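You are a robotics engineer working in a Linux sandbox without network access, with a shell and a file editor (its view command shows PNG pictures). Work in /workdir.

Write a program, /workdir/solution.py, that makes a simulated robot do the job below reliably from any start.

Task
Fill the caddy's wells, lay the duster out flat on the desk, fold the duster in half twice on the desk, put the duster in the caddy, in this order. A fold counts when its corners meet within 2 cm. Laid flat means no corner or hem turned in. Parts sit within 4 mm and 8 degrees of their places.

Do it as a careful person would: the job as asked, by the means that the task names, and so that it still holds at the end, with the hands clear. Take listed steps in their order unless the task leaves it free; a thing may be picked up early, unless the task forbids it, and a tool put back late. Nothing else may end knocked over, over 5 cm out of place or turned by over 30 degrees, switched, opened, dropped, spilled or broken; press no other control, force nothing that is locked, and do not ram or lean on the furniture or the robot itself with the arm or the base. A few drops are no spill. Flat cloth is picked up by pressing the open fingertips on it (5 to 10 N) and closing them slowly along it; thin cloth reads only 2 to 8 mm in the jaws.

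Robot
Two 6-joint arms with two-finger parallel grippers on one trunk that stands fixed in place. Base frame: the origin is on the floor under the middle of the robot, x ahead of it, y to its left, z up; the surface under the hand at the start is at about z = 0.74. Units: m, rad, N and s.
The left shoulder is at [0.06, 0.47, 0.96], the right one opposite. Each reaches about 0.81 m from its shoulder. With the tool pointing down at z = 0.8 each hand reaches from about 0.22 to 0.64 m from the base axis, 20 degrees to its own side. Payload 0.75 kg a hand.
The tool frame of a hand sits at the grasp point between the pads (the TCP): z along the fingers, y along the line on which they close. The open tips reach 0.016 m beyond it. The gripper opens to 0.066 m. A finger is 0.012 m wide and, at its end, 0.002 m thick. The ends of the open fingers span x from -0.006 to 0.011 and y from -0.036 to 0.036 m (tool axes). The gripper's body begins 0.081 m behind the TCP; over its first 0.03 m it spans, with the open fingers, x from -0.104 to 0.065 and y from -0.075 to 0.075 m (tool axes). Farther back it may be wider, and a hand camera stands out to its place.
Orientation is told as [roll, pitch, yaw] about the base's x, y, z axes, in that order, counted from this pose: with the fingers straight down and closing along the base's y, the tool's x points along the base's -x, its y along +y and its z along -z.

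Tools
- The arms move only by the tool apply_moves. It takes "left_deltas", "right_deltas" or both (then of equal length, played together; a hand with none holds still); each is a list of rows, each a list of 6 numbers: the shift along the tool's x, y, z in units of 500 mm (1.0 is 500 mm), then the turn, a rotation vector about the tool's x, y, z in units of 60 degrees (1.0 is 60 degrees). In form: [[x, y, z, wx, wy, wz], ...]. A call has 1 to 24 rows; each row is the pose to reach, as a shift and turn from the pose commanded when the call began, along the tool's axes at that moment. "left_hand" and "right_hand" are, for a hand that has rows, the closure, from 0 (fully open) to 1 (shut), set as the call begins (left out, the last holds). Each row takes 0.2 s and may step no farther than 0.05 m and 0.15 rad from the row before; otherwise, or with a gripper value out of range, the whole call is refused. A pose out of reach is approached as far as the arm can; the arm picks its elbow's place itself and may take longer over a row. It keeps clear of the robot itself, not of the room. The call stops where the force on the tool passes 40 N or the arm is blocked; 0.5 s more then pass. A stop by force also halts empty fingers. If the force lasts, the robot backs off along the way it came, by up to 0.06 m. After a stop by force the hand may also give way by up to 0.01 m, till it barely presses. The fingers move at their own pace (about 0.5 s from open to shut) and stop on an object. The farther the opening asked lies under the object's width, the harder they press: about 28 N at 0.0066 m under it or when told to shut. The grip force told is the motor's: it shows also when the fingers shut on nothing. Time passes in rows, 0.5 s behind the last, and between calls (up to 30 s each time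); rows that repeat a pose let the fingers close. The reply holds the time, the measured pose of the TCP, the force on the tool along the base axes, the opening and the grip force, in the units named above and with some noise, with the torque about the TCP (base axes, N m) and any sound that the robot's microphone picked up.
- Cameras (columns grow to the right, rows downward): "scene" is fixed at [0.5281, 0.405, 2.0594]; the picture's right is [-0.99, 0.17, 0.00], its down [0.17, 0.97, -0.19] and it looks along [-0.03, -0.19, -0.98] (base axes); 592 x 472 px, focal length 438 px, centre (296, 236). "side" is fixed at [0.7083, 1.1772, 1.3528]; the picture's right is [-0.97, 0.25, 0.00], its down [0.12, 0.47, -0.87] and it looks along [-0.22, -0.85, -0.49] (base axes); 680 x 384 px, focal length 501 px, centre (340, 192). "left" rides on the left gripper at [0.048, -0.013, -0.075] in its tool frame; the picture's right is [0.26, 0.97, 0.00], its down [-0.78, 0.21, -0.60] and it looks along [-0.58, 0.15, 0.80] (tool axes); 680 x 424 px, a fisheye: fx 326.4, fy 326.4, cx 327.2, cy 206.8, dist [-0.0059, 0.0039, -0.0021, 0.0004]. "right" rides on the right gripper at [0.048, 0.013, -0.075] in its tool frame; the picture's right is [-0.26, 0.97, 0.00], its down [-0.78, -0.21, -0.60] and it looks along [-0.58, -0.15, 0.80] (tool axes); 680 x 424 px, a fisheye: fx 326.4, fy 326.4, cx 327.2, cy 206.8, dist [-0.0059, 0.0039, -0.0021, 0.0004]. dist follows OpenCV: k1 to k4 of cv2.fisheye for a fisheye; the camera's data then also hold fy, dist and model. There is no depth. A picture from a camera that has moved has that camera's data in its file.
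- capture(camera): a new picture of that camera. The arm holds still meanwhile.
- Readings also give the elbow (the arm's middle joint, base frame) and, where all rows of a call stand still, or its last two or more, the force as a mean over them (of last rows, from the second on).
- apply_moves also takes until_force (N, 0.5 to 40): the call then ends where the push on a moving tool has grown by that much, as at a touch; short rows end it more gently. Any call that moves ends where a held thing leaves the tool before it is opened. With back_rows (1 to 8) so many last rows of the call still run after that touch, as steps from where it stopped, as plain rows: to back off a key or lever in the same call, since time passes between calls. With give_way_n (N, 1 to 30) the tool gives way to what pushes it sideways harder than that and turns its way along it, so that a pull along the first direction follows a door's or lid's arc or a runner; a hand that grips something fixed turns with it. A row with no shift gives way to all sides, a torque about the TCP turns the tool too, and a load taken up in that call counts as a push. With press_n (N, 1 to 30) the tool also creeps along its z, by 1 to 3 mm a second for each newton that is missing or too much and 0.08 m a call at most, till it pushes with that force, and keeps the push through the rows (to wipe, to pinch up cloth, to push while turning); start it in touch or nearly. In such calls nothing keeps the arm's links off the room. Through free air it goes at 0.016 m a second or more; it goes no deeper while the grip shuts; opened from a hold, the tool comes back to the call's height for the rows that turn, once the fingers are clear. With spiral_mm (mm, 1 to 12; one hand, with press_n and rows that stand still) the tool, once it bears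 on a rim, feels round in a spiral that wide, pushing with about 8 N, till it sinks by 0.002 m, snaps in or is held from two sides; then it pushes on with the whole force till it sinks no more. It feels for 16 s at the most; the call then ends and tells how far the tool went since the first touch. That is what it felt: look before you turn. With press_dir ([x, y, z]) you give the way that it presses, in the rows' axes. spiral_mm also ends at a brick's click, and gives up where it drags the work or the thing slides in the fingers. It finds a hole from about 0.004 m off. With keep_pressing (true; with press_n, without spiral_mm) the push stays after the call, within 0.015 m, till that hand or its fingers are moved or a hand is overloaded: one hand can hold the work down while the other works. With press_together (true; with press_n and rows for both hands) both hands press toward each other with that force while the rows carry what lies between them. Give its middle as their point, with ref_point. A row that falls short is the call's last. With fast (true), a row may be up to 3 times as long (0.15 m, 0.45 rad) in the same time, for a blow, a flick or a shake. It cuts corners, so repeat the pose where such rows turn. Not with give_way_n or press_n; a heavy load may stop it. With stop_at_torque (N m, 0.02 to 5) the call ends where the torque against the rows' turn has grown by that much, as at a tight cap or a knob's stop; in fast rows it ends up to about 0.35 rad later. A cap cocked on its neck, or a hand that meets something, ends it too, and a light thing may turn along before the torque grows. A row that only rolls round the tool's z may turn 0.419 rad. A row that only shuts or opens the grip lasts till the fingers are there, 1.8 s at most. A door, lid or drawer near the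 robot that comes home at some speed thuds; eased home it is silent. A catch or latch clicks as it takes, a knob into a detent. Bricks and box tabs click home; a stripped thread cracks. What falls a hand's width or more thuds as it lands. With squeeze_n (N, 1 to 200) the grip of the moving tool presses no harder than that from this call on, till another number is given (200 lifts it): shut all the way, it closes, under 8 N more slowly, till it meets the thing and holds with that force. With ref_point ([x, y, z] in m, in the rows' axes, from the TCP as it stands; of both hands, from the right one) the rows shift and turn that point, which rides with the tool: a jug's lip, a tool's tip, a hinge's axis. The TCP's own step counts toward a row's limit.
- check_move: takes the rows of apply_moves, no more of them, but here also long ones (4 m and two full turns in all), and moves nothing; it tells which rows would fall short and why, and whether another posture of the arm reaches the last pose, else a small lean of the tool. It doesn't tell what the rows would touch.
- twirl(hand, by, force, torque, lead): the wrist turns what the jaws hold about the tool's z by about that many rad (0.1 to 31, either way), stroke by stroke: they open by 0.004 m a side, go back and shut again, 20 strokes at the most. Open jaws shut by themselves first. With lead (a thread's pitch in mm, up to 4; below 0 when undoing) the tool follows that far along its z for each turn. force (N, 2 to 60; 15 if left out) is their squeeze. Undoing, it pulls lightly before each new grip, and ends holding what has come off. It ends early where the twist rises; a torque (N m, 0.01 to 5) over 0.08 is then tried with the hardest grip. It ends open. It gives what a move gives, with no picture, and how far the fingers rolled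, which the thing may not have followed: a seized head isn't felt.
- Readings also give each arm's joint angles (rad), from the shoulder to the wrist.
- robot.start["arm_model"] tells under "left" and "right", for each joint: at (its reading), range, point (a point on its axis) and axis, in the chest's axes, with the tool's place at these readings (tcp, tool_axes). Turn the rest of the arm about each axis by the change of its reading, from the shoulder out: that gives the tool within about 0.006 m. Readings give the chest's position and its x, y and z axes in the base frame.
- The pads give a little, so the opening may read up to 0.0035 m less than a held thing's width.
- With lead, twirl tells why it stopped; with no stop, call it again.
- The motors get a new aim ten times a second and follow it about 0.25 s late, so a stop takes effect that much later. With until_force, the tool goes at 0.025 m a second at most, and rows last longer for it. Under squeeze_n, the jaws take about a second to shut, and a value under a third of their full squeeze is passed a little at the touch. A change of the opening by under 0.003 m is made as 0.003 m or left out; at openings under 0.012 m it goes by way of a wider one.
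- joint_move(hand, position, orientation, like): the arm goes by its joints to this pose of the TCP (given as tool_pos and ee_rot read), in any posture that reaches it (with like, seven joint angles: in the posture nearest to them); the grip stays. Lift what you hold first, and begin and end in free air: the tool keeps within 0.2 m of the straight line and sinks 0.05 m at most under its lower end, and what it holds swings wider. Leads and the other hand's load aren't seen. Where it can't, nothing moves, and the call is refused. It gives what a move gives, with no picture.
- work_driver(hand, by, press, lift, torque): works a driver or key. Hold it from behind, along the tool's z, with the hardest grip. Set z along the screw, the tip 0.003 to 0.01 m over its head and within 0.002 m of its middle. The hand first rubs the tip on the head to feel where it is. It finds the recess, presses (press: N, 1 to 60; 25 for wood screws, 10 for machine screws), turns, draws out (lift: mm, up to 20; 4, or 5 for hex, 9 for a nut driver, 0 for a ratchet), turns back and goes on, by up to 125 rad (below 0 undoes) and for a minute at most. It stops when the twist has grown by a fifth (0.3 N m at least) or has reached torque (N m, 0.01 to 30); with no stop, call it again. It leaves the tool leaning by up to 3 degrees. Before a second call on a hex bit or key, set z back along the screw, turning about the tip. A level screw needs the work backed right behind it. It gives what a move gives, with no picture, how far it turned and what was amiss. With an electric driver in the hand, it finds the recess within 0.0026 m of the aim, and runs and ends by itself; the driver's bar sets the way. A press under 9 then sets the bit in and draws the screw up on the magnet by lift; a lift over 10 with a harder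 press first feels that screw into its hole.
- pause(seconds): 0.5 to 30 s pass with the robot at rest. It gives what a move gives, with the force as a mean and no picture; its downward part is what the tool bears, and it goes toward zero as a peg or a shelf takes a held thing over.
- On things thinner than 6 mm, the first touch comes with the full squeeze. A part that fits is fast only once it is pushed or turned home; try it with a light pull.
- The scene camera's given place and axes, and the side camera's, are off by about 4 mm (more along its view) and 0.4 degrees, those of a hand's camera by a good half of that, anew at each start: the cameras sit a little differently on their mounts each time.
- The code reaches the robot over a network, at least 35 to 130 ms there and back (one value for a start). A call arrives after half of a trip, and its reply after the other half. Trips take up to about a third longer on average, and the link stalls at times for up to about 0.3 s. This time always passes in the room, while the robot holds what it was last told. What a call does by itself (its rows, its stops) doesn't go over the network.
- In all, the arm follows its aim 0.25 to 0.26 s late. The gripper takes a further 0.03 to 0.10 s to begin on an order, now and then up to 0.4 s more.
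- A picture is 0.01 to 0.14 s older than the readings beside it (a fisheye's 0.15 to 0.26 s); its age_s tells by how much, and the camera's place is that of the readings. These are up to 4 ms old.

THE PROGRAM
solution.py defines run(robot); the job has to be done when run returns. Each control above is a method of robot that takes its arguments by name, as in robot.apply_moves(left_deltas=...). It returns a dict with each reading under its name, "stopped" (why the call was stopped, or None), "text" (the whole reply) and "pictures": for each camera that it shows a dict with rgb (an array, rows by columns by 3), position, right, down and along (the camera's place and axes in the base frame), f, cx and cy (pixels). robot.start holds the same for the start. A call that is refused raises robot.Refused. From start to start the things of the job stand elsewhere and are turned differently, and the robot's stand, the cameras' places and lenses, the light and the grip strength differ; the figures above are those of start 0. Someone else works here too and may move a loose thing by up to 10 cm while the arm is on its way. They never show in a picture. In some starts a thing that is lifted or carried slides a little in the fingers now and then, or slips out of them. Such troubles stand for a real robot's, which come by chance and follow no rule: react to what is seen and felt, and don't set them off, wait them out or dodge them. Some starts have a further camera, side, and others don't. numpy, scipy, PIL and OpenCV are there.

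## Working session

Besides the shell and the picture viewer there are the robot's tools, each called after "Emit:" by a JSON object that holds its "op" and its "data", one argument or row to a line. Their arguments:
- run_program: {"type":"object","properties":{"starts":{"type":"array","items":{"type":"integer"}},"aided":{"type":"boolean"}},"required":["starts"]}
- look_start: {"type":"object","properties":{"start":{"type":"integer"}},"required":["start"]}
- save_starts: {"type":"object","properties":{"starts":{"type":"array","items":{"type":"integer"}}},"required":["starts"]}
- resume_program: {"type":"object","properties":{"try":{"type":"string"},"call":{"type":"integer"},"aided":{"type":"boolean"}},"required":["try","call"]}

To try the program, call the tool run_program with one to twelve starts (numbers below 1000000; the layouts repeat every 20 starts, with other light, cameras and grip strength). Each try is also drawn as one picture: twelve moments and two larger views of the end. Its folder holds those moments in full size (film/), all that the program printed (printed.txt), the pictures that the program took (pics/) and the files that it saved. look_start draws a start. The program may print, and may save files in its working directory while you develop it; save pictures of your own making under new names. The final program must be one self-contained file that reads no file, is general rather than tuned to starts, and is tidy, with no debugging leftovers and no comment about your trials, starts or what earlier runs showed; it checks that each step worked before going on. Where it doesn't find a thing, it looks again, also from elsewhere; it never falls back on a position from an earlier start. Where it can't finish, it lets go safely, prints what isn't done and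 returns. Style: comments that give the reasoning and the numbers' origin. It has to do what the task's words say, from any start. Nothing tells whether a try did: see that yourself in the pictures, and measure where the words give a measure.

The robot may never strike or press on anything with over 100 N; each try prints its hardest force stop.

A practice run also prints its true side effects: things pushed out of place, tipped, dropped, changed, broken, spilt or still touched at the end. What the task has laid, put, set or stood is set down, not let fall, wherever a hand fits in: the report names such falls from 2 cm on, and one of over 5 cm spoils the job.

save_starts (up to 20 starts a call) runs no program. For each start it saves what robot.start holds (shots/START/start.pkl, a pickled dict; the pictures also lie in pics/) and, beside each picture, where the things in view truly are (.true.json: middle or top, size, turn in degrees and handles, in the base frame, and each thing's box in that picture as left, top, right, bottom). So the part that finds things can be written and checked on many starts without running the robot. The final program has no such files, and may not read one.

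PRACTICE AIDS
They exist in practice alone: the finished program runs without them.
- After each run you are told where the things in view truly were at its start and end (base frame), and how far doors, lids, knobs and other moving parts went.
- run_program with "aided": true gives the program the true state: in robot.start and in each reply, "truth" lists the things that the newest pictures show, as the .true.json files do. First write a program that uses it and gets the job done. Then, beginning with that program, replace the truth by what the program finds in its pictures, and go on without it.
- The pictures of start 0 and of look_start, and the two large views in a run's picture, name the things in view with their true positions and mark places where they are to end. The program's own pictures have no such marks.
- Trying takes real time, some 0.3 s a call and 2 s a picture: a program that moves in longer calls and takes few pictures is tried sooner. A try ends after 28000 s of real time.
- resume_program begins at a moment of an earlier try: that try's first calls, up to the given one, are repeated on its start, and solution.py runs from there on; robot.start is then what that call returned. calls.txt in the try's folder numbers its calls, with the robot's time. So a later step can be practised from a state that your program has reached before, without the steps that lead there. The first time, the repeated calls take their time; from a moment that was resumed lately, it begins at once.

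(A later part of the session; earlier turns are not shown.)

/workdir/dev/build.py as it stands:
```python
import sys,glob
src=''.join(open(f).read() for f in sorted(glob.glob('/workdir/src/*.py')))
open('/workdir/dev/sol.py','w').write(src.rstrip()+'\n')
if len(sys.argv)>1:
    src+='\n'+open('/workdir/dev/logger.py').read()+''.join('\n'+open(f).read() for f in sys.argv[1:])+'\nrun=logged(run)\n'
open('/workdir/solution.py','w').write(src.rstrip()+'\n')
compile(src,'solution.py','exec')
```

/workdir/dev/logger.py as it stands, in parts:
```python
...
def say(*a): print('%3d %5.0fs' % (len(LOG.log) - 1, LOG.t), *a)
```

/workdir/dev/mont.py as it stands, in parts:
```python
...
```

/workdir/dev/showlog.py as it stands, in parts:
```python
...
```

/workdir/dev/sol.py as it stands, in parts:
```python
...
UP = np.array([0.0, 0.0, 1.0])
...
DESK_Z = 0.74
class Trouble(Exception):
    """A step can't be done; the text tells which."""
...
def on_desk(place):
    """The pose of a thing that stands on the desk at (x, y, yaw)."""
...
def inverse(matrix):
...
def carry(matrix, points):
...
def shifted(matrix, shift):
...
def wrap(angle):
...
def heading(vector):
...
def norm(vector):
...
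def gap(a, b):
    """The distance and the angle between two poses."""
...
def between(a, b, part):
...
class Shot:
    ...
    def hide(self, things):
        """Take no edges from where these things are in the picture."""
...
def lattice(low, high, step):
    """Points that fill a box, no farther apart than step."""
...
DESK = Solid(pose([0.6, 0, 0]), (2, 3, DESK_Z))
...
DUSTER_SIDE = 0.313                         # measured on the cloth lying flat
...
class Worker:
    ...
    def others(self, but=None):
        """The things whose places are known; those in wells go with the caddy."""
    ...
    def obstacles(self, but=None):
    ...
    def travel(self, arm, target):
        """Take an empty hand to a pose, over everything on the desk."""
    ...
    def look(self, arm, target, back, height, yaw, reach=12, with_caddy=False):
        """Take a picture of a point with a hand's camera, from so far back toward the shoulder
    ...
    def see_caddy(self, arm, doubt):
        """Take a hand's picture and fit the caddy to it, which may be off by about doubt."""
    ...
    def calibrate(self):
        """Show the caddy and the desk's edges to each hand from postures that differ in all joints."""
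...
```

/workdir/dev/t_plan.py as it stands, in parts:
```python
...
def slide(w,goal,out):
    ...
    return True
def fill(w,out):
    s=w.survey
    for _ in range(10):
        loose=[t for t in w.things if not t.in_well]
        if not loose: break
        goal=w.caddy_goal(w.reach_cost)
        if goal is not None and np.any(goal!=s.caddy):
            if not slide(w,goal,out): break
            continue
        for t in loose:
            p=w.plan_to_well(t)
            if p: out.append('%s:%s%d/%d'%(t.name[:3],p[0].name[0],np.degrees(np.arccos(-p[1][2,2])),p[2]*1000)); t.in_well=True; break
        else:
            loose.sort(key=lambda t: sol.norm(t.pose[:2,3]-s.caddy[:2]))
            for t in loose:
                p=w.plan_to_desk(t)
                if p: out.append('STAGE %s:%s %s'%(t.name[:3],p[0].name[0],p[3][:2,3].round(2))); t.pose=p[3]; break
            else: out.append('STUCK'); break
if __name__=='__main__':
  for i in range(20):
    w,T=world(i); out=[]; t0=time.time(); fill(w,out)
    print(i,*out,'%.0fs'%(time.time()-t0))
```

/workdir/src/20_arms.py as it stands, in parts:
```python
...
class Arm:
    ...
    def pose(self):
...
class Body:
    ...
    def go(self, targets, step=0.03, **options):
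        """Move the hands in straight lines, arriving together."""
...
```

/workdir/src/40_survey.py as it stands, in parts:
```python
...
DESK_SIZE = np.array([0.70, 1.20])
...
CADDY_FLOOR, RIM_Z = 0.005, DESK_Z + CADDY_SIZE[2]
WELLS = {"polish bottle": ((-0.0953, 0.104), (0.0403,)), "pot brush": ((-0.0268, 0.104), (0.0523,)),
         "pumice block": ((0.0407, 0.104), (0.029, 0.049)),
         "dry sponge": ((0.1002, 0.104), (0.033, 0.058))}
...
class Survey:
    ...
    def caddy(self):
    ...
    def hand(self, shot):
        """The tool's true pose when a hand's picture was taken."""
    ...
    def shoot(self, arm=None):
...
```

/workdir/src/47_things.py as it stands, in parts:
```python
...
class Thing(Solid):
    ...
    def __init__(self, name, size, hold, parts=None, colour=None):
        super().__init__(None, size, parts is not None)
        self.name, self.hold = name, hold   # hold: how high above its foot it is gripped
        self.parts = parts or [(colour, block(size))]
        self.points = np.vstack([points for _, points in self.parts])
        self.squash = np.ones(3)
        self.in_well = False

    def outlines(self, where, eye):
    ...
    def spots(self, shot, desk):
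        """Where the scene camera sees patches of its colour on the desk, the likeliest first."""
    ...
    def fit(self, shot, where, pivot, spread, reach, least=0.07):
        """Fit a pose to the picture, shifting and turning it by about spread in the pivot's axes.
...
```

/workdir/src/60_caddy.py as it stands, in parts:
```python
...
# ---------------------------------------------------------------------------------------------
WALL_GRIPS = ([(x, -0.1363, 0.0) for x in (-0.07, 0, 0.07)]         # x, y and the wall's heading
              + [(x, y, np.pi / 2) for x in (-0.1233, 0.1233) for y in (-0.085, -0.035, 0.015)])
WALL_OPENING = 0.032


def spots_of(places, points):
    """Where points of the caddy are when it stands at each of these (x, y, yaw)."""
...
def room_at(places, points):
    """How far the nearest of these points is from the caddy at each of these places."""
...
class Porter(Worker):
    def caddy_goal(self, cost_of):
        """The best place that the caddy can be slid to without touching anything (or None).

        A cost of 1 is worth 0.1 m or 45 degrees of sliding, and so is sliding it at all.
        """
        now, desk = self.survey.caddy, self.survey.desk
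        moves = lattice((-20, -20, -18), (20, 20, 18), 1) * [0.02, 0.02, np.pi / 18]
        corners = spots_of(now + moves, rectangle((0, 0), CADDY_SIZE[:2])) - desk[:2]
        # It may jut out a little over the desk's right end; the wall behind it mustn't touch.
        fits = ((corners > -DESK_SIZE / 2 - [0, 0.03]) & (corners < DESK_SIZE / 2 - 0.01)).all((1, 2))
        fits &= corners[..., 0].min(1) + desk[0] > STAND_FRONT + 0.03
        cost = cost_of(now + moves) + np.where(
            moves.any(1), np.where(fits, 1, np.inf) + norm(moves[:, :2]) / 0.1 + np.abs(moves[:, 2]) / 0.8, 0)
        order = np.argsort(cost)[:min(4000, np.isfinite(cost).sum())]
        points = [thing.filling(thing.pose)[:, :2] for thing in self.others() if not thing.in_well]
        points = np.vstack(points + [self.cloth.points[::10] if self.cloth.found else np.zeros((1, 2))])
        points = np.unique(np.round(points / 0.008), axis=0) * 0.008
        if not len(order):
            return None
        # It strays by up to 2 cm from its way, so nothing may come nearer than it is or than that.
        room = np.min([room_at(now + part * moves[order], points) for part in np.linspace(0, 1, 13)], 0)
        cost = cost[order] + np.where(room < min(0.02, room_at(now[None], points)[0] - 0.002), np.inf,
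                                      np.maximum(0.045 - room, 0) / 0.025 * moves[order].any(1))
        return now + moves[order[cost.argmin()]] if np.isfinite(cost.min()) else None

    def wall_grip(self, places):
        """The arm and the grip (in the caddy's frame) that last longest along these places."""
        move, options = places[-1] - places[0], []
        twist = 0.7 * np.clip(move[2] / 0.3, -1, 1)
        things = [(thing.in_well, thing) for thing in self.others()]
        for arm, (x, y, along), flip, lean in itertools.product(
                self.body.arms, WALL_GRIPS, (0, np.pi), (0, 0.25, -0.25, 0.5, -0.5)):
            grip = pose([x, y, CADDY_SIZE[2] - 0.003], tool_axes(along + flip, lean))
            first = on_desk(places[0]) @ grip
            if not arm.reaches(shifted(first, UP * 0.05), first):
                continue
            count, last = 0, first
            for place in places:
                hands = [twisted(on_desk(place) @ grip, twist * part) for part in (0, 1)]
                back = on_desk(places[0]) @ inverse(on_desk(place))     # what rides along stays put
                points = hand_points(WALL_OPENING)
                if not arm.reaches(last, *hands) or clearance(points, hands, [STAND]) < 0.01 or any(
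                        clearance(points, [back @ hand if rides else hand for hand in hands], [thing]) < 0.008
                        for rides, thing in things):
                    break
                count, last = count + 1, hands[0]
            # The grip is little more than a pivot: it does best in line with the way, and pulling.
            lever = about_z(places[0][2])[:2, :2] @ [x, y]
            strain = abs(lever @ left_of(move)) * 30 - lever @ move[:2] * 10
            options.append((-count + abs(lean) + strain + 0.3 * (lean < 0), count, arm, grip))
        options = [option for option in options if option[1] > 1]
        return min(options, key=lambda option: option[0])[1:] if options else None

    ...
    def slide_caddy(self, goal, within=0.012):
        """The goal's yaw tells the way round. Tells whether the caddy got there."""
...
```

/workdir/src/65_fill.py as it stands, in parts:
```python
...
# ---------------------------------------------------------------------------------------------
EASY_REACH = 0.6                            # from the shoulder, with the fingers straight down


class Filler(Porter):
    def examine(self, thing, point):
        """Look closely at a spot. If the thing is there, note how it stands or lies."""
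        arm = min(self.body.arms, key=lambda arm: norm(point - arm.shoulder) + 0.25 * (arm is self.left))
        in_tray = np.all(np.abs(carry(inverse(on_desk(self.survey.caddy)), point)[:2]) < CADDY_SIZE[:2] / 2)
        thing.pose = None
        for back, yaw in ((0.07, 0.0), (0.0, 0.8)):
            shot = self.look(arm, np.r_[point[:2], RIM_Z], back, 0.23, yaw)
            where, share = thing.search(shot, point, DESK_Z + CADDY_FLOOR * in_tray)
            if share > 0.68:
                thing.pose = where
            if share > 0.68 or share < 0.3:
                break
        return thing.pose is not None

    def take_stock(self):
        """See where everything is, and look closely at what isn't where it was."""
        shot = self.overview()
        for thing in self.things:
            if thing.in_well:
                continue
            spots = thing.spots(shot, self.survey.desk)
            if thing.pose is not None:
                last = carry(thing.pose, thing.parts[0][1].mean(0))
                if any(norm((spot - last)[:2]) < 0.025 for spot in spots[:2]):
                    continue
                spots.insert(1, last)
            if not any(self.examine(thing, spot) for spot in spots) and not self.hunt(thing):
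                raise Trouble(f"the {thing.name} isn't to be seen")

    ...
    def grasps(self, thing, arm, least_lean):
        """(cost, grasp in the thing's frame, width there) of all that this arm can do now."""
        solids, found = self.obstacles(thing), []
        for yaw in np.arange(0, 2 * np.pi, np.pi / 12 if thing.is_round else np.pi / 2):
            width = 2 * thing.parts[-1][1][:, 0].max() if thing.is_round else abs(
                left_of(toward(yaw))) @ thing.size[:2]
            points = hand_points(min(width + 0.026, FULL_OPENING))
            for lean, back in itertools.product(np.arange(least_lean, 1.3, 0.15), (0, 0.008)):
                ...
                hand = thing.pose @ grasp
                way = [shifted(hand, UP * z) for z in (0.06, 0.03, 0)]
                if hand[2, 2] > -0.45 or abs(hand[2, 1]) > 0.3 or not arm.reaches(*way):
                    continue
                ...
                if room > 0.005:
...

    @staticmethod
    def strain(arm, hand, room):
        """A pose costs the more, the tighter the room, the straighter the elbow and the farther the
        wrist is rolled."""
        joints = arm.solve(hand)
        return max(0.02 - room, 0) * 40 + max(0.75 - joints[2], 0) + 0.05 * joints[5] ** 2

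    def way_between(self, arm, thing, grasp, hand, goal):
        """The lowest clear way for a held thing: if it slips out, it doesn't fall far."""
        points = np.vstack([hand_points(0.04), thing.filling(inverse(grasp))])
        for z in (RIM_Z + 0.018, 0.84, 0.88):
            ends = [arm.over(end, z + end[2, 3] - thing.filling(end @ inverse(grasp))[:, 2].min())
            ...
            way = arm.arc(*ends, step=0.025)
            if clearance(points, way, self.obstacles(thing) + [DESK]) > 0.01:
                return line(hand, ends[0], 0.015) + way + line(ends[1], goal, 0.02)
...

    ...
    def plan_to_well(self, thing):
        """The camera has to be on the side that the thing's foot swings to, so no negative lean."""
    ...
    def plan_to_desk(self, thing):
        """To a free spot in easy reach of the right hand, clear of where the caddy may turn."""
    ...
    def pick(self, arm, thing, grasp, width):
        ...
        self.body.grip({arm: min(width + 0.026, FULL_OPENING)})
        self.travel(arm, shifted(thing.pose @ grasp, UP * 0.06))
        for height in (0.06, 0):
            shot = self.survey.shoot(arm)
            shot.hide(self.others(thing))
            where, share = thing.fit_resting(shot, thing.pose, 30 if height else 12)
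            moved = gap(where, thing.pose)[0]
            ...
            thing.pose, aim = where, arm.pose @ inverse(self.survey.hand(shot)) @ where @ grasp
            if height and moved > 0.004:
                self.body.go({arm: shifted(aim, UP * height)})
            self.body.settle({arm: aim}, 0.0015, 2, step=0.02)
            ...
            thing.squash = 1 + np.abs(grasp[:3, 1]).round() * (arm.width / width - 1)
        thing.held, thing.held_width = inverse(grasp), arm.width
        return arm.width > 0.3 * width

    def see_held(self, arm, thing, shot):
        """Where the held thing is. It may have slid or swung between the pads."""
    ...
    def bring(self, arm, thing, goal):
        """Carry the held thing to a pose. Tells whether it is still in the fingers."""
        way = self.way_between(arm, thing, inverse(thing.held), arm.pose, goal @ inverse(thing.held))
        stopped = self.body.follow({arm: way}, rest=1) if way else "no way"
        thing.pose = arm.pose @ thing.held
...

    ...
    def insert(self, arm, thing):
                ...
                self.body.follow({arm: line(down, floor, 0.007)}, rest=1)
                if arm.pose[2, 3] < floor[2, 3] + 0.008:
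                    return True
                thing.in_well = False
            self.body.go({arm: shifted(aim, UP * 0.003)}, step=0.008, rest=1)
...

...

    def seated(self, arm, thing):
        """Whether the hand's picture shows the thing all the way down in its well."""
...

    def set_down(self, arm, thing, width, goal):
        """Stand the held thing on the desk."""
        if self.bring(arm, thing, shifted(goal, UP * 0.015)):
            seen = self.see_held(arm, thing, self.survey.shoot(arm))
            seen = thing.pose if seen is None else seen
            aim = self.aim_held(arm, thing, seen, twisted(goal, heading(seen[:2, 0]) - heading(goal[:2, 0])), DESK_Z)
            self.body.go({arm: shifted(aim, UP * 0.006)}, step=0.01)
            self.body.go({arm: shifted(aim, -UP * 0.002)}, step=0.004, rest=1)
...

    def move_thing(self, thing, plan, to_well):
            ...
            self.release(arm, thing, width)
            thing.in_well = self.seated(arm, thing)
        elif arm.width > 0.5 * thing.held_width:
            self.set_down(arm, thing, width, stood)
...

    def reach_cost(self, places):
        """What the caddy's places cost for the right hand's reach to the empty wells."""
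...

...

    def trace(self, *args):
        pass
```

```bash
cd /workdir && python3 - <<'E'
s=open('/workdir/src/60_caddy.py').read()
s=s.replace('''        cost = cost_of(now + moves) + np.where(''','''        # A hand has to get hold of it there again, with the fingers straight down.
        grips = spots_of(now + moves, np.array(WALL_GRIPS)[:, :2])
        fits &= norm(grips - self.right.shoulder[:2]).min(1) < EASY_REACH - 0.015
        cost = cost_of(now + moves) + np.where(''')
s=s.replace("WALL_OPENING = 0.032\n","WALL_OPENING = 0.032\nEASY_REACH = 0.6                            # from the shoulder, with the fingers straight down\n")
s=s.replace("for y in (-0.085, -0.035, 0.015)","for y in (-0.09, -0.04, 0.005)")
s=s.replace('''    def wall_grip(self, places):''','''    @staticmethod
    def in_the_way(places):
        """Whether the caddy would stand where the duster or the right hand has to go. At the far
        right corner the hand leans back, with its camera low; the filled wells stand higher."""
        right = FLAT_Y - DUSTER_SIDE / 2
        hem, back = lattice((0.28, right), (0.7, right + 0.2), 0.04), np.array([[0.56, right - 0.04]])
        wells = spots_of(places, [middle for middle, _ in WELLS.values()])
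        return ((room_at(places, hem) < 0.05) | (room_at(places, back) < 0.08)
                | (wells[..., 1].max(1) > right - 0.14) | (norm(wells - back).min(1) < 0.16))

    def wall_grip(self, places):''')
s=s.replace("WALL_GRIPS = (","FLAT_Y = 0.125                              # the duster is laid out about here, where both hands reach\nWALL_GRIPS = (")
open('/workdir/src/60_caddy.py','w').write(s)
s=open('/workdir/src/65_fill.py').read()
s=s.replace("EASY_REACH = 0.6                            # from the shoulder, with the fingers straight down\n\n\n","")
old=s[s.index("    def reach_cost(self"):s.index("    def trace(self")]
new='''    def filling_place(self, limit):
        """Where the caddy should stand so that the right hand has no farther than limit to go."""
        def cost_of(places):
            wells = spots_of(places, [WELLS[thing.name][0] for thing in self.things if not thing.in_well])
            out = norm(wells - self.right.shoulder[:2]).max(1)
            return np.where(out > limit, np.inf, np.maximum(out - EASY_REACH, 0) / 0.04) + self.in_the_way(places)
        return self.caddy_goal(cost_of)

    def next_move(self, limit):
        """(thing, plan, whether it goes into its well), or None."""
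        loose = [thing for thing in self.things if not thing.in_well]
        for thing in loose:
            plan = self.plan_to_well(thing)
            if plan:
                return thing, plan, True
        # Nothing can go in from where it is. Stand aside what hems the caddy in, lies or is far off.
        for thing in sorted(loose, key=lambda thing: norm(thing.pose[:2, 3] - self.survey.caddy[:2])):
            if (norm(thing.pose[:2, 3] - self.survey.caddy[:2]) < 0.25 or thing.pose[2, 2] < 0.9
                    or norm((thing.pose[:3, 3] - self.right.shoulder)[:2]) > EASY_REACH):
                plan = self.plan_to_desk(thing)
                if plan:
                    return thing, plan, False
        return None

    def fill_wells(self):
        limit, placed = EASY_REACH + 0.045, False
        for _ in range(20):
            self.take_stock()
            if all(thing.in_well for thing in self.things):
                return
            goal = None if placed else self.filling_place(limit)
            if goal is not None:
                placed = True
                if np.any(goal != self.survey.caddy):
                    self.slide_caddy(goal, 0.02)
                    continue
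            move = self.next_move(limit)
            if move:
                self.move_thing(*move)
            else:
                limit, placed = limit - 0.025, False
        raise Trouble("not all things could be put in their wells")

'''
s=s.replace(old,new).replace("def next_move(self, limit)","def next_move(self)").replace("self.next_move(limit)","self.next_move()").replace("- 0.2,\n","- 0.21,\n")
open('/workdir/src/65_fill.py','w').write(s)
s=open('dev/t_plan.py').read()
old=s[s.index("def fill(w,out)"):s.index("if __name__")]
new='''def fill(w,out):
    s=w.survey; limit=.645; placed=False; home=s.caddy
    for _ in range(12):
        if all(t.in_well for t in w.things): break
        goal=None if placed else w.filling_place(limit)
        if goal is not None:
            placed=True
            if np.any(goal!=s.caddy):
                if not slide(w,goal,out): return
                continue
        m=w.next_move()
        if not m: limit-=.025; placed=False; out.append('TIGHTEN'); continue
        t,p,well=m
        if well: out.append('%s:%s%d/%d'%(t.name[:3],p[0].name[0],np.degrees(np.arccos(-p[1][2,2])),p[2]*1000)); t.in_well=True
        else: out.append('STAGE %s:%s %s'%(t.name[:3],p[0].name[0],p[3][:2,3].round(2))); t.pose=p[3]
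    goal=w.caddy_goal(lambda p: np.where(w.in_the_way(p),np.inf,0))
    if goal is None: out.append('NOPARK'); return
    if np.any(goal!=s.caddy): slide(w,goal,out)
    tray=sol.carry(sol.on_desk(s.caddy),[*sol.TRAY_MIDDLE,0])[:2]-w.right.shoulder[:2]
    out.append('tray %.2f wells at %d'%(sol.norm(tray),np.degrees(sol.wrap(s.caddy[2]+np.pi/2-sol.heading(tray)))))
    if np.any(home!=s.caddy): slide(w,home,out)
'''
open('dev/t_plan.py','w').write(s.replace(old,new))
E
python3 dev/build.py; cd dev; python3 t_plan.py
```

```text
0 MOVE[0, -4, -20] r4 pum:r0/26 pot:r0/31 dry:r0/30 pol:r8/38 tray 0.65 wells at -150 MOVE[0, 4, 20] r4 3s
1 MOVE[-4, -6, 30] r5 pum:r0/26 pot:r0/31 dry:r25/30 pol:r0/38 MOVE[0, -2, 80] r10 tray 0.51 wells at 159 MOVE[4, 8, -110] r13 3s
2 MOVE[-8, -12, -30] r6 pum:r0/26 pot:r0/31 dry:r0/30 pol:r8/38 tray 0.54 wells at -109 MOVE[8, 12, 30] r6 3s
3 pot:r0/31 dry:r25/30 pol:r8/38 pum:r34/26 MOVE[0, 0, 90] r11 tray 0.50 wells at 158 MOVE[0, 0, -90] r11 4s
4 pum:r0/46 pot:r0/31 dry:r8/55 pol:r0/38 MOVE[0, 0, -10] r3 tray 0.54 wells at 106 MOVE[0, 0, 10] r3 3s
5 MOVE[0, 0, 110] r13 pum:r0/26 pot:r0/31 dry:r8/30 pol:r0/38 MOVE[-4, -14, 0] r6 tray 0.52 wells at 150 MOVE[4, 14, -110] r13 4s
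6 MOVE[-6, -6, 30] r5 pum:r0/26 pot:r0/31 dry:r17/55 pol:r0/38 tray 0.50 wells at 79 MOVE[6, 6, -30] r5 3s
7 MOVE[-4, -8, -50] r7 pum:r0/46 pot:r0/31 dry:r0/30 pol:r8/38 tray 0.65 wells at -147 MOVE[4, 8, 50] r7 3s
8 MOVE[-6, -18, -70] r9 pum:r0/26 pot:r0/31 dry:r17/55 pol:r8/38 tray 0.55 wells at -118 MOVE[6, 18, 70] r9 3s
9 MOVE[2, 0, -20] r4 pum:r0/26 pot:r0/31 dry:r0/30 pol:r17/38 tray 0.67 wells at -144 MOVE[-2, 0, 20] r4 3s
10 MOVE[-2, -12, 50] r7 pum:r0/26 pot:r0/31 dry:r0/30 pol:r0/38 tray 0.65 wells at 159 MOVE[2, 12, -50] r7 4s
11 MOVE[0, -6, 0] r3 pum:r0/26 pot:r0/31 dry:r8/55 pol:r0/38 tray 0.54 wells at 110 MOVE[0, 6, 0] r3 3s
12 MOVE[-4, -8, -70] r9 pum:r0/26 pot:r0/31 dry:r17/55 pol:r8/38 tray 0.66 wells at -152 MOVE[4, 8, 70] r9 3s
13 MOVE[-8, -12, 10] r6 pum:r0/46 pot:r0/31 dry:r8/55 pol:r0/38 tray 0.52 wells at 103 MOVE[8, 12, -10] r6 3s
14 MOVE[-4, -2, -70] r9 pum:r0/26 pot:r0/31 dry:r0/30 pol:r8/38 MOVE[-4, -20, 0] r8 tray 0.50 wells at -134 MOVE[8, 22, 70] r9 3s
15 MOVE[-2, -4, 20] r4 pum:r0/46 pot:r0/31 pol:r0/38 STAGE dry:r [ 0.45 -0.06] dry:r8/55 tray 0.51 wells at 102 MOVE[2, 4, -20] r4 4s
16 pol:r25/38 MOVE[6, -8, 160] r9 r3 NOGRIP 2s
17 MOVE[2, -6, 90] r11 pum:r8/46 pot:r0/31 dry:r25/55 pol:r0/38 tray 0.67 wells at 141 MOVE[-2, 6, -90] r9 r3 4s
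18 MOVE[-6, -14, 0] l7 pum:l25/46 pot:r0/31 dry:l8/55 pol:r0/38 NOPARK 3s
19 MOVE[-2, -2, 10] r3 pum:r0/26 pot:r0/31 dry:r17/30 pol:r0/38 MOVE[-4, -10, 10] r5 tray 0.56 wells at 164 MOVE[6, 12, -20] r6 3s
```

```bash
cd /workdir && python3 - <<'E'
s=open('/workdir/src/60_caddy.py').read()
s=s.replace("-DESK_SIZE / 2 - [0, 0.03]","-DESK_SIZE / 2 - [0, 0.07]")
old=s[s.index("        # A hand has to get hold of it there again"):s.index("        cost = cost_of(now + moves)")]
s=s.replace(old,'''        fits &= self.holdable(now + moves, [self.right], EASY_REACH - 0.015)
''')
s=s.replace('''        room = np.min([room_at(now + part * moves[order], points) for part in np.linspace(0, 1, 13)], 0)
''','''        ways = [now + part * moves[order] for part in np.linspace(0, 1, 13)]
        room = np.min([np.where(self.holdable(places, self.body.arms, EASY_REACH + 0.04 * (k < 5)),
                                room_at(places, points), -1) for k, places in enumerate(ways)], 0)
        room[~moves[order].any(1)] = 1
''')
s=s.replace("np.maximum(0.045 - room, 0) / 0.025 * moves[order].any(1))","np.maximum(0.045 - room, 0) / 0.025)")
s=s.replace('''    @staticmethod
    def in_the_way(places):''','''    @staticmethod
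    def holdable(places, arms, reach):
        grips = spots_of(places, np.array(WALL_GRIPS)[:, :2])
        return np.min([norm(grips - arm.shoulder[:2]).min(1) for arm in arms], 0) < reach

    @staticmethod
    def in_the_way(places):''')
open('/workdir/src/60_caddy.py','w').write(s)
E
python3 dev/build.py; cd dev; python3 t_plan.py | grep -E "^(8|12|16|17|18) "; cd ..
cat > dev/exp9.py <<'E'
def mm(*vs): return ' '.join('(%s)' % ','.join('%d' % round(x * 1000) for x in v) for v in vs)
def cad(): t = LOG.T['caddy']; return np.array([*t['centre'][:2], np.radians(t['yaw'])])
class F(Filler):
    notes = []
    def trace(self, thing, where, what, shot):
        if np.ndim(what): self.notes.append('%.1f' % (norm(what[:, :2]).max() * 1000))
        else: self.notes.append('seat %.2f dz%.0f tilt%.0f' % (what, (where[2, 3] - .745) * 1000, np.degrees(np.arccos(min(1, where[2, 2])))))
    def move_thing(self, thing, plan, to_well):
        self.notes.clear(); super().move_thing(thing, plan, to_well); t = LOG.T[thing.name]
        say(thing.name[:5], 'well' if to_well else 'desk', plan[0].name[0], '%d' % np.degrees(np.arccos(-plan[1][2, 2])), *self.notes, 'IN' if thing.in_well else 'NOT', 'true', mm(carry(inverse(on_desk(cad())), t['centre']) - [*WELLS[thing.name][0], .005 + thing.size[2] / 2]), t['tilt'])
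    def stroke(self, goal):
        a = self.survey.caddy; super().stroke(goal); b = self.survey.caddy
        say('stroke', ((goal - a) * [1000, 1000, 57.3]).round(), 'left', (np.r_[(goal - b)[:2], wrap(goal[2] - b[2])] * [1000, 1000, 57.3]).round())
def run(robot):
    w = F(robot); w.calibrate(); home = w.survey.caddy
    w.fill_wells()
    now = w.survey.caddy; home[2] = now[2] + wrap(home[2] - now[2]); w.slide_caddy(home)
E
python3 dev/build.py dev/exp9.py
```

```text
8 MOVE[-6, -18, -70] r9 pum:r0/26 pot:r0/31 dry:r17/55 pol:r8/38 tray 0.55 wells at -118 MOVE[6, 18, 70] r9 3s
12 MOVE[-4, -8, -70] r9 pum:r0/26 pot:r0/31 dry:r17/55 pol:r8/38 tray 0.66 wells at -152 MOVE[4, 8, 70] r9 3s
16 MOVE[6, -16, 70] r9 pum:r8/26 pot:r0/31 dry:r34/55 pol:r0/38 MOVE[-10, -4, 20] r5 tray 0.57 wells at 164 MOVE[4, 20, -90] r11 3s
17 MOVE[2, -6, 90] r11 pum:r8/46 pot:r0/31 dry:r25/55 pol:r0/38 tray 0.67 wells at 141 MOVE[-2, 6, -90] r9 r3 3s
18 MOVE[-6, -14, 0] l7 pum:l25/46 pot:r0/31 dry:l8/55 pol:r0/38 NOPARK 3s
```

Emit:
{"op": "run_program", "data": {
  "starts": [0,3,5,8],
  "aided": true
}}

```text
start 0: the program ran to its end; ended at 397 s after 363 calls; force stops 0; side effects: none; picture: runs/011_start0/film.png
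truly, at the start (base frame, m): caddy middle [0.658, -0.248, 0.76], turned 158.0 degrees; polish bottle middle [0.415, -0.307, 0.797], turned 150.0 degrees; pot brush middle [0.317, -0.331, 0.776], turned -156.0 degrees; pumice block middle [0.409, -0.189, 0.775], turned -67.0 degrees; dry sponge middle [0.377, -0.412, 0.782], turned -104.0 degrees; duster middle [0.425, 0.207, 0.762], its own corners [[0.549, 0.235, 0.761], [0.466, 0.282, 0.743], [0.351, 0.147, 0.744], [0.496, 0.093, 0.743]], 28% lying open; desk top [0.599, 0.09, 0.74], turned 90.0 degrees; caddy top [0.671, -0.217, 0.745], turned 158.0 degrees
truly, at the end (base frame, m): caddy middle [0.66, -0.263, 0.76], turned 139.0 degrees; polish bottle middle [0.415, -0.307, 0.797], turned 150.0 degrees; pot brush middle [0.613, -0.358, 0.781], turned 180.0 degrees; pumice block middle [0.563, -0.313, 0.78], turned -41.0 degrees; dry sponge middle [0.377, -0.412, 0.782], turned -104.0 degrees; duster middle [0.425, 0.207, 0.762], its own corners [[0.549, 0.235, 0.761], [0.466, 0.282, 0.743], [0.351, 0.147, 0.744], [0.496, 0.093, 0.743]], 28% lying open; desk top [0.599, 0.09, 0.74], turned 90.0 degrees; caddy top [0.683, -0.237, 0.745], turned 139.0 degrees
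 62    60s stroke [  0. -20. -20.] left [-1. -4. -0.]
 94    92s pumic well r 0 6.7 1.1 1.3 5.3 1.3 seat 1.00 dz5 tilt0 IN true (0,-3,0) 0
118   121s pot b well r 0 2.7 0.4 seat 1.00 dz12 tilt3 NOT true (0,-1,0) 0
130   136s pot b well r 0 NOT true (0,-1,0) 0
145   152s pot b well r 0 NOT true (0,-1,0) 0
160   170s pot b well r 0 NOT true (0,-1,0) 0
175   187s pot b well r 0 NOT true (0,-1,0) 0
190   204s pot b well r 0 NOT true (0,-1,0) 0
205   221s pot b well r 0 NOT true (0,-1,0) 0
219   237s pot b well r 0 NOT true (0,-1,0) 0
233   252s pot b well r 0 NOT true (0,-1,0) 0
248   269s pot b well r 0 NOT true (0,-1,0) 0
263   286s pot b well r 0 NOT true (0,-1,0) 0
277   301s pot b well r 0 NOT true (0,-1,0) 0
291   317s pot b well r 0 NOT true (0,-1,0) 0
305   332s pot b well r 0 NOT true (0,-1,0) 0
320   349s pot b well r 0 NOT true (0,-1,0) 0
334   365s pot b well r 0 NOT true (0,-1,0) 0
348   381s pot b well r 0 NOT true (0,-1,0) 0
363   397s pot b well r 0 NOT true (0,-1,0) 0
<run_path>.Trouble: not all things could be put in their wells
 [('run', 1685), ('fill_wells', 1628)]

start 3: the program ran to its end; ended at 176 s after 161 calls; force stops 0; side effects: none; picture: runs/011_start3/film.png
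truly, at the start (base frame, m): caddy middle [0.499, -0.297, 0.76], turned -2.0 degrees; polish bottle middle [0.506, -0.085, 0.797], turned 162.0 degrees; pot brush middle [0.298, -0.265, 0.776], turned -85.0 degrees; pumice block middle [0.548, -0.001, 0.775], turned 108.0 degrees; dry sponge middle [0.386, 0.106, 0.782], turned -27.0 degrees; duster middle [0.467, 0.413, 0.761], its own corners [[0.599, 0.421, 0.759], [0.525, 0.482, 0.743], [0.416, 0.371, 0.743], [0.514, 0.29, 0.746]], 28% lying open; desk top [0.599, 0.19, 0.74], turned 90.0 degrees; caddy top [0.498, -0.331, 0.745], turned -2.0 degrees
truly, at the end (base frame, m): caddy middle [0.499, -0.297, 0.76], turned -2.0 degrees; polish bottle middle [0.41, -0.191, 0.802], turned 133.0 degrees; pot brush middle [0.477, -0.192, 0.781], turned -99.0 degrees; pumice block middle [0.544, -0.196, 0.78], turned 177.0 degrees; dry sponge middle [0.604, -0.197, 0.787], turned -2.0 degrees; duster middle [0.467, 0.413, 0.761], its own corners [[0.599, 0.421, 0.759], [0.525, 0.482, 0.743], [0.416, 0.371, 0.743], [0.514, 0.29, 0.746]], 28% lying open; desk top [0.599, 0.19, 0.74], turned 90.0 degrees; caddy top [0.498, -0.331, 0.745], turned -2.0 degrees
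 63    69s pot b well r 0 7.8 0.7 seat 1.00 dz3 tilt0 IN true (1,0,0) 0
 93   103s dry s well r 25 3.7 1.3 1.6 0.6 seat 0.97 dz1 tilt2 IN true (1,0,0) 0
128   140s polis well r 8 8.5 0.2 1.4 3.2 1.7 0.6 seat 0.91 dz1 tilt1 IN true (3,-1,0) 0
158   173s pumic well r 34 3.0 1.1 2.8 1.0 seat 1.00 dz0 tilt0 IN true (1,-1,0) 0

start 5: the program ran to its end; ended at 358 s after 325 calls; force stops 0; side effects: none; picture: runs/011_start5/film.png
truly, at the start (base frame, m): caddy middle [0.555, -0.154, 0.76], turned -30.0 degrees; polish bottle middle [0.334, -0.279, 0.797], turned -120.0 degrees; pot brush middle [0.303, -0.385, 0.776], turned 178.0 degrees; pumice block middle [0.307, -0.193, 0.775], turned 146.0 degrees; dry sponge middle [0.317, -0.042, 0.782], turned -48.0 degrees; duster middle [0.468, 0.329, 0.763], its own corners [[0.596, 0.334, 0.762], [0.526, 0.395, 0.743], [0.396, 0.288, 0.744], [0.515, 0.205, 0.743]], 28% lying open; desk top [0.549, 0.14, 0.74], turned 90.0 degrees; caddy top [0.538, -0.184, 0.745], turned -30.0 degrees
truly, at the end (base frame, m): caddy middle [0.551, -0.152, 0.76], turned 80.0 degrees; polish bottle middle [0.334, -0.279, 0.797], turned -120.0 degrees; pot brush middle [0.237, -0.323, 0.777], turned 155.0 degrees; pumice block middle [0.457, -0.095, 0.78], turned 80.0 degrees; dry sponge middle [0.317, -0.042, 0.782], turned -48.0 degrees; duster middle [0.468, 0.329, 0.763], its own corners [[0.596, 0.334, 0.762], [0.526, 0.395, 0.743], [0.396, 0.288, 0.744], [0.515, 0.205, 0.743]], 28% lying open; desk top [0.549, 0.14, 0.74], turned 90.0 degrees; caddy top [0.585, -0.158, 0.745], turned 80.0 degrees
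 77    76s stroke [  0.   0. 110.] left [ 1. -2.  0.]
106   105s pumic well r 0 8.5 1.9 1.4 0.8 seat 1.00 dz-0 tilt1 IN true (-1,-2,0) 0
115   117s pot b well r 0 NOT true (-199,174,-4) 0
127   130s pot b well r 42 NOT true (-199,174,-4) 0
139   144s pot b well r 42 NOT true (-199,174,-4) 0
151   158s pot b well r 51 NOT true (-199,174,-4) 0
163   171s pot b well r 42 NOT true (-199,174,-4) 0
175   185s pot b well r 51 NOT true (-199,174,-4) 0
187   199s pot b well r 42 NOT true (-199,174,-4) 0
199   213s pot b well r 42 NOT true (-199,174,-4) 0
211   227s pot b well r 42 NOT true (-199,174,-4) 0
232   251s pot b well r 34 NOT true (-196,176,-4) 0
241   262s pot b well r 51 NOT true (-196,176,-4) 0
253   276s pot b well r 42 NOT true (-196,176,-4) 0
265   290s pot b well r 42 NOT true (-196,176,-4) 0
277   304s pot b well r 42 NOT true (-196,176,-4) 0
289   317s pot b well r 51 NOT true (-196,176,-4) 0
301   331s pot b well r 42 NOT true (-196,176,-4) 0
313   344s pot b well r 42 NOT true (-196,176,-4) 0
325   358s pot b well r 42 NOT true (-196,176,-4) 0
<run_path>.Trouble: not all things could be put in their wells
 [('run', 1685), ('fill_wells', 1628)]

start 8: the program ran to its end; ended at 516 s after 438 calls; force stops 0; side effects: none; picture: runs/011_start8/film.png
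truly, at the start (base frame, m): caddy middle [0.628, -0.114, 0.76], turned -116.0 degrees; polish bottle middle [0.386, -0.049, 0.797], turned -27.0 degrees; pot brush middle [0.375, -0.268, 0.776], turned 142.0 degrees; pumice block middle [0.296, -0.44, 0.775], turned 1.0 degrees; dry sponge middle [0.396, 0.055, 0.782], turned -177.0 degrees; duster middle [0.442, 0.238, 0.763], its own corners [[0.567, 0.236, 0.756], [0.503, 0.311, 0.744], [0.328, 0.196, 0.744], [0.485, 0.112, 0.743]], 29% lying open; desk top [0.599, 0.09, 0.74], turned 90.0 degrees; caddy top [0.598, -0.099, 0.745], turned -116.0 degrees
truly, at the end (base frame, m): caddy middle [0.63, -0.122, 0.76], turned -117.0 degrees; polish bottle middle [0.766, -0.086, 0.802], turned -15.0 degrees; pot brush middle [0.734, -0.146, 0.781], turned -170.0 degrees; pumice block middle [0.702, -0.206, 0.78], turned 62.0 degrees; dry sponge middle [0.676, -0.258, 0.787], turned -118.0 degrees; duster middle [0.442, 0.238, 0.763], its own corners [[0.567, 0.236, 0.756], [0.503, 0.311, 0.744], [0.328, 0.196, 0.744], [0.485, 0.112, 0.743]], 29% lying open; desk top [0.599, 0.09, 0.74], turned 90.0 degrees; caddy top [0.6, -0.107, 0.745], turned -117.0 degrees
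 69    72s stroke [ -60. -200.  -70.] left [-1. -3. -0.]
 95   103s pumic well r 0 5.8 1.2 0.8 seat 1.00 dz-0 tilt1 IN true (-2,-2,0) 0
116   132s pot b well r 0 2.3 0.6 seat 1.00 dz10 tilt4 NOT true (0,-1,0) 0
125   145s pot b well r 0 NOT true (0,-1,0) 0
156   178s pot b well r 0 5.4 3.5 1.0 0.7 seat 1.00 dz10 tilt3 NOT true (-1,0,0) 0
168   195s pot b well r 0 NOT true (-1,0,0) 0
182   211s pot b well r 0 NOT true (-1,0,0) 0
197   229s pot b well r 0 NOT true (-1,0,0) 0
212   247s pot b well r 0 NOT true (-1,0,0) 0
227   265s pot b well r 0 NOT true (-1,0,0) 0
241   282s pot b well r 0 NOT true (-1,0,0) 0
256   299s pot b well r 0 NOT true (-1,0,0) 0
271   317s pot b well r 0 NOT true (-1,0,0) 0
286   334s pot b well r 0 NOT true (-1,0,0) 0
303   354s pot b well r 0 NOT true (-1,0,0) 0
318   372s pot b well r 0 NOT true (-1,0,0) 0
346   404s pot b well r 0 1.1 1.1 0.4 seat 1.00 dz4 tilt0 IN true (-2,-1,0) 0
370   436s dry s well r 17 3.7 0.6 seat 1.00 dz-4 tilt1 IN true (-4,0,0) 0
393   466s polis well r 8 1.0 0.7 seat 0.92 dz-3 tilt1 IN true (-1,-1,0) 0
421   495s stroke [ 58. 196.  70.] left [ 2. 12.  3.]
435   512s stroke [ 3. 12.  3.] left [-3.  6.  2.]
```

```bash
cd /workdir && python3 dev/showlog.py 011_start5 116 127; python3 dev/showlog.py 011_start5 218 228; cd runs/011_start5/pics; ls | grep png | sed -n '32,42p' | tr '\n' ' '; python3 /workdir/dev/mont.py /workdir/dev/a.png 3 0.6 $(ls *_right.png | sed -n '18,23p')
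```

```text
116 apply r 3 [  3.5  -3.1 -80.5] hand None [ 303.5 -391.2  999.5] [ 0.  2. -6.] w 0.066  
117 joint r None None hand None [ 134.9 -236.7 1081.2] [ 1.  1. -7.] w 0.066  
118 capture scene
119 joint r None None hand None [ 228.  -349.2  934. ] [8. 5. 2.] w 0.066  
120 apply r 2 [-5.3 -0.7 -0.3] hand None [ 228.3 -349.3  933.6] [-7. -4. -4.] w 0.066  
121 capture right
122 apply r 1 [0. 0. 0.] hand 0.13 [ 228.5 -348.9  934.2] [-6. -3. -2.] w 0.058  
123 joint r None None hand None [ 241.6 -333.5  929.3] [-10.  -0.  -1.] w 0.058  
124 apply r 4 [43.2  4.8 54.9] hand None [ 237.9 -334.1  863.7] [ 3. -0.  5.] w 0.058  
125 capture right
126 apply r 2 [0. 0. 0.] hand 0.0 [ 237.5 -334.   863.3] [1. 0. 5.] w 0.066  
218 apply r 1 [0. 0. 0.] hand 0.13 [ 230.5 -348.3  935.9] [-2. -2. -7.] w 0.058  
219 joint r None None hand None [ 242.3 -333.9  929.6] [-8. -1. -1.] w 0.058  
220 apply r 4 [34.3  4.  61. ] hand None [ 240.5 -335.1  863. ] [3. 2. 6.] w 0.058  
221 capture right
222 apply r 4 [38.9 -9.9 43.4] hand None [ 245.  -333.   802.2] [-8. -4.  3.] w 0.058  
223 apply r 2 [-9.2  3.6 -2.2] hand None [ 240.9 -333.3  802.5] [ 9.  3. -7.] w 0.058  
224 capture right
225 apply r 4 [ 4.5 -3.7 -0.2] hand None [ 244.4 -331.   807. ] [-8. -4.  3.] w 0.058  
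226 apply r 2 [0. 0. 0.] hand 1.0 [ 244.6 -330.8  806.8] [-8. -3.  3.] w 0.0304  
227 apply r 12 [-12.5   4.2  -5.1] hand None [ 240.8 -332.8  821.5] [4. 0. 5.] w 0.0304  
084_scene.png 090_scene.png 091_scene.png 095_right.png 099_right.png 104_right.png 107_right.png 110_right.png 114_right.png 120_right.png 123_scene.png 
```

View /workdir/dev/a.png

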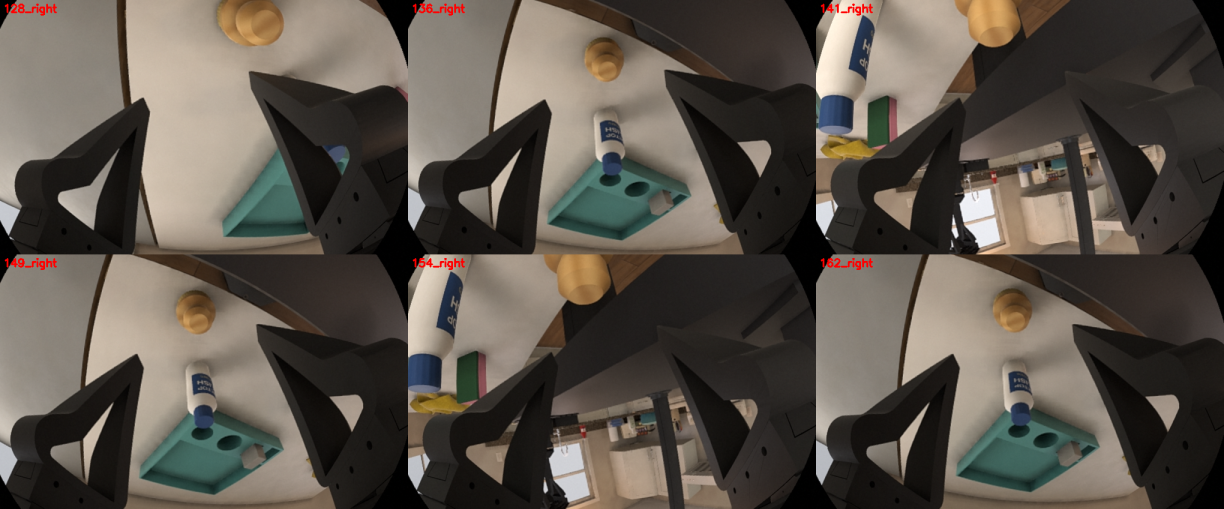

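```bash
cd /workdir && python3 - <<'E'
s=open('/workdir/src/65_fill.py').read()
def rep(a,b):
    global s
    assert a in s, a
    s=s.replace(a,b)
rep('''                way = [shifted(hand, UP * z) for z in (0.06, 0.03, 0)]
                if hand[2, 2]''','''                way = [shifted(hand @ BEFORE, UP * 0.03), hand @ BEFORE, between(hand @ BEFORE, hand, 0.5),
                       hand, shifted(hand, UP * 0.03), shifted(hand, UP * 0.06)]
                if hand[2, 2]''')
rep("class Filler(Porter):","BEFORE = pose(-UP * 0.06)                   # the last look before a grasp is from here\n\n\nclass Filler(Porter):")
rep("self.travel(arm, shifted(thing.pose @ grasp, UP * 0.06))\n        for height in (0.06, 0):","self.travel(arm, thing.pose @ grasp @ BEFORE)\n        for before in (True, False):")
rep("30 if height else 12","30 if before else 12")
rep('''            if height and moved > 0.004:
                self.body.go({arm: shifted(aim, UP * height)})''','''            if before and moved > 0.004:
                self.body.go({arm: aim @ BEFORE})''')
rep('''    def way_between(self, arm, thing, grasp, hand, goal):''','''    def way_between(self, arm, thing, grasp, hand, goal, least=0.01):''')
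rep("self.obstacles(thing) + [DESK]) > 0.01:","self.obstacles(thing) + [DESK]) > least:")
rep('''        way = self.way_between(arm, thing, inverse(thing.held), arm.pose, goal @ inverse(thing.held))
''','''        grasp = inverse(thing.held)
        way = (self.way_between(arm, thing, grasp, arm.pose, goal @ grasp)
               or self.way_between(arm, thing, grasp, arm.pose, goal @ grasp, 0.0))
''')
rep('''                if arm.pose[2, 3] < floor[2, 3] + 0.008:
                    return True
''','''                seen = self.see_held(arm, thing, self.survey.shoot(arm))
                if seen is None or seen[2, 3] < DESK_Z + CADDY_FLOOR + 0.012:
                    return True             # if it has left the fingers, it can only have gone down
''')
old=s[s.index("    def seated(self"):s.index("    def set_down(self")]
rep(old,'''    def seated(self, thing, shot):
        """Note whether a hand's picture shows the thing down in its well."""
        shot.hide(self.others(thing))
        thing.in_well, well = True, self.well(thing)
        where, share = thing.fit(shot, well, shifted(well, UP * 0.02), (0.002, 0.002, 0.002, 0.02, 0.02, 0.03), 12)
        self.trace(thing, where, share, shot)
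        thing.in_well = share > 0.6 and gap(where, well)[0] < 0.012
        return thing.in_well

''')
rep("            thing.in_well = self.seated(arm, thing)\n","            self.seated(thing, self.see_caddy(arm, 0.002))\n")
rep('''            shot = self.look(arm, np.r_[point[:2], RIM_Z], back, 0.23, yaw)
''','''            shot = self.look(arm, np.r_[point[:2], RIM_Z], back, 0.23, yaw, 12, in_tray)
            if norm(point[:2] - self.well(thing)[:2, 3]) < 0.03 and self.seated(thing, shot):
                return True
''')
rep('''                if any(norm((spot - last)[:2]) < 0.025 for spot in spots[:2]):
                    continue''','''                if any(norm((spot - last)[:2]) < 0.025 for spot in spots[:2]) and thing.at_rest:
                    continue''')
rep('''                thing.pose = where
            if share > 0.68''','''                thing.pose, thing.at_rest = where, True
            if share > 0.68''')
rep("        thing.held, thing.held_width = inverse(grasp), arm.width\n","        thing.held, thing.held_width, thing.at_rest = inverse(grasp), arm.width, False\n")
open('/workdir/src/65_fill.py','w').write(s)
s=open('/workdir/src/47_things.py').read()
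rep("        self.in_well = False\n","        self.in_well = self.at_rest = False\n        self.held = self.held_width = None  # its pose in the tool's frame, and the opening on it\n")
open('/workdir/src/47_things.py','w').write(s)
s=open('dev/exp9.py').read()
rep("        self.notes.clear(); super()","        F.n += 1\n        if F.n > 9: raise Trouble('too many')\n        self.notes.clear(); super()")
rep("    notes = []\n","    notes = []; n = 0\n")
rep("'IN' if thing.in_well else 'NOT', 'true', mm(carry(inverse(on_desk(cad())), t['centre']) - [*WELLS[thing.name][0], .005 + thing.size[2] / 2]), t['tilt'])","'' if thing.in_well else 'NOT ' + mm(carry(inverse(on_desk(cad())), t['centre']) - [*WELLS[thing.name][0], .005 + thing.size[2] / 2]) + ' tilt %d' % t['tilt'])")
rep("self.notes.append('seat %.2f dz%.0f tilt%.0f' % (what, (where[2, 3] - .745) * 1000, np.degrees(np.arccos(min(1, where[2, 2])))))","self.notes.append('s%.1f/%.0f' % (what, (where[2, 3] - .745) * 1000))")
open('dev/exp9.py','w').write(s)
E
python3 dev/build.py dev/exp9.py
```

```text
(no output)
```

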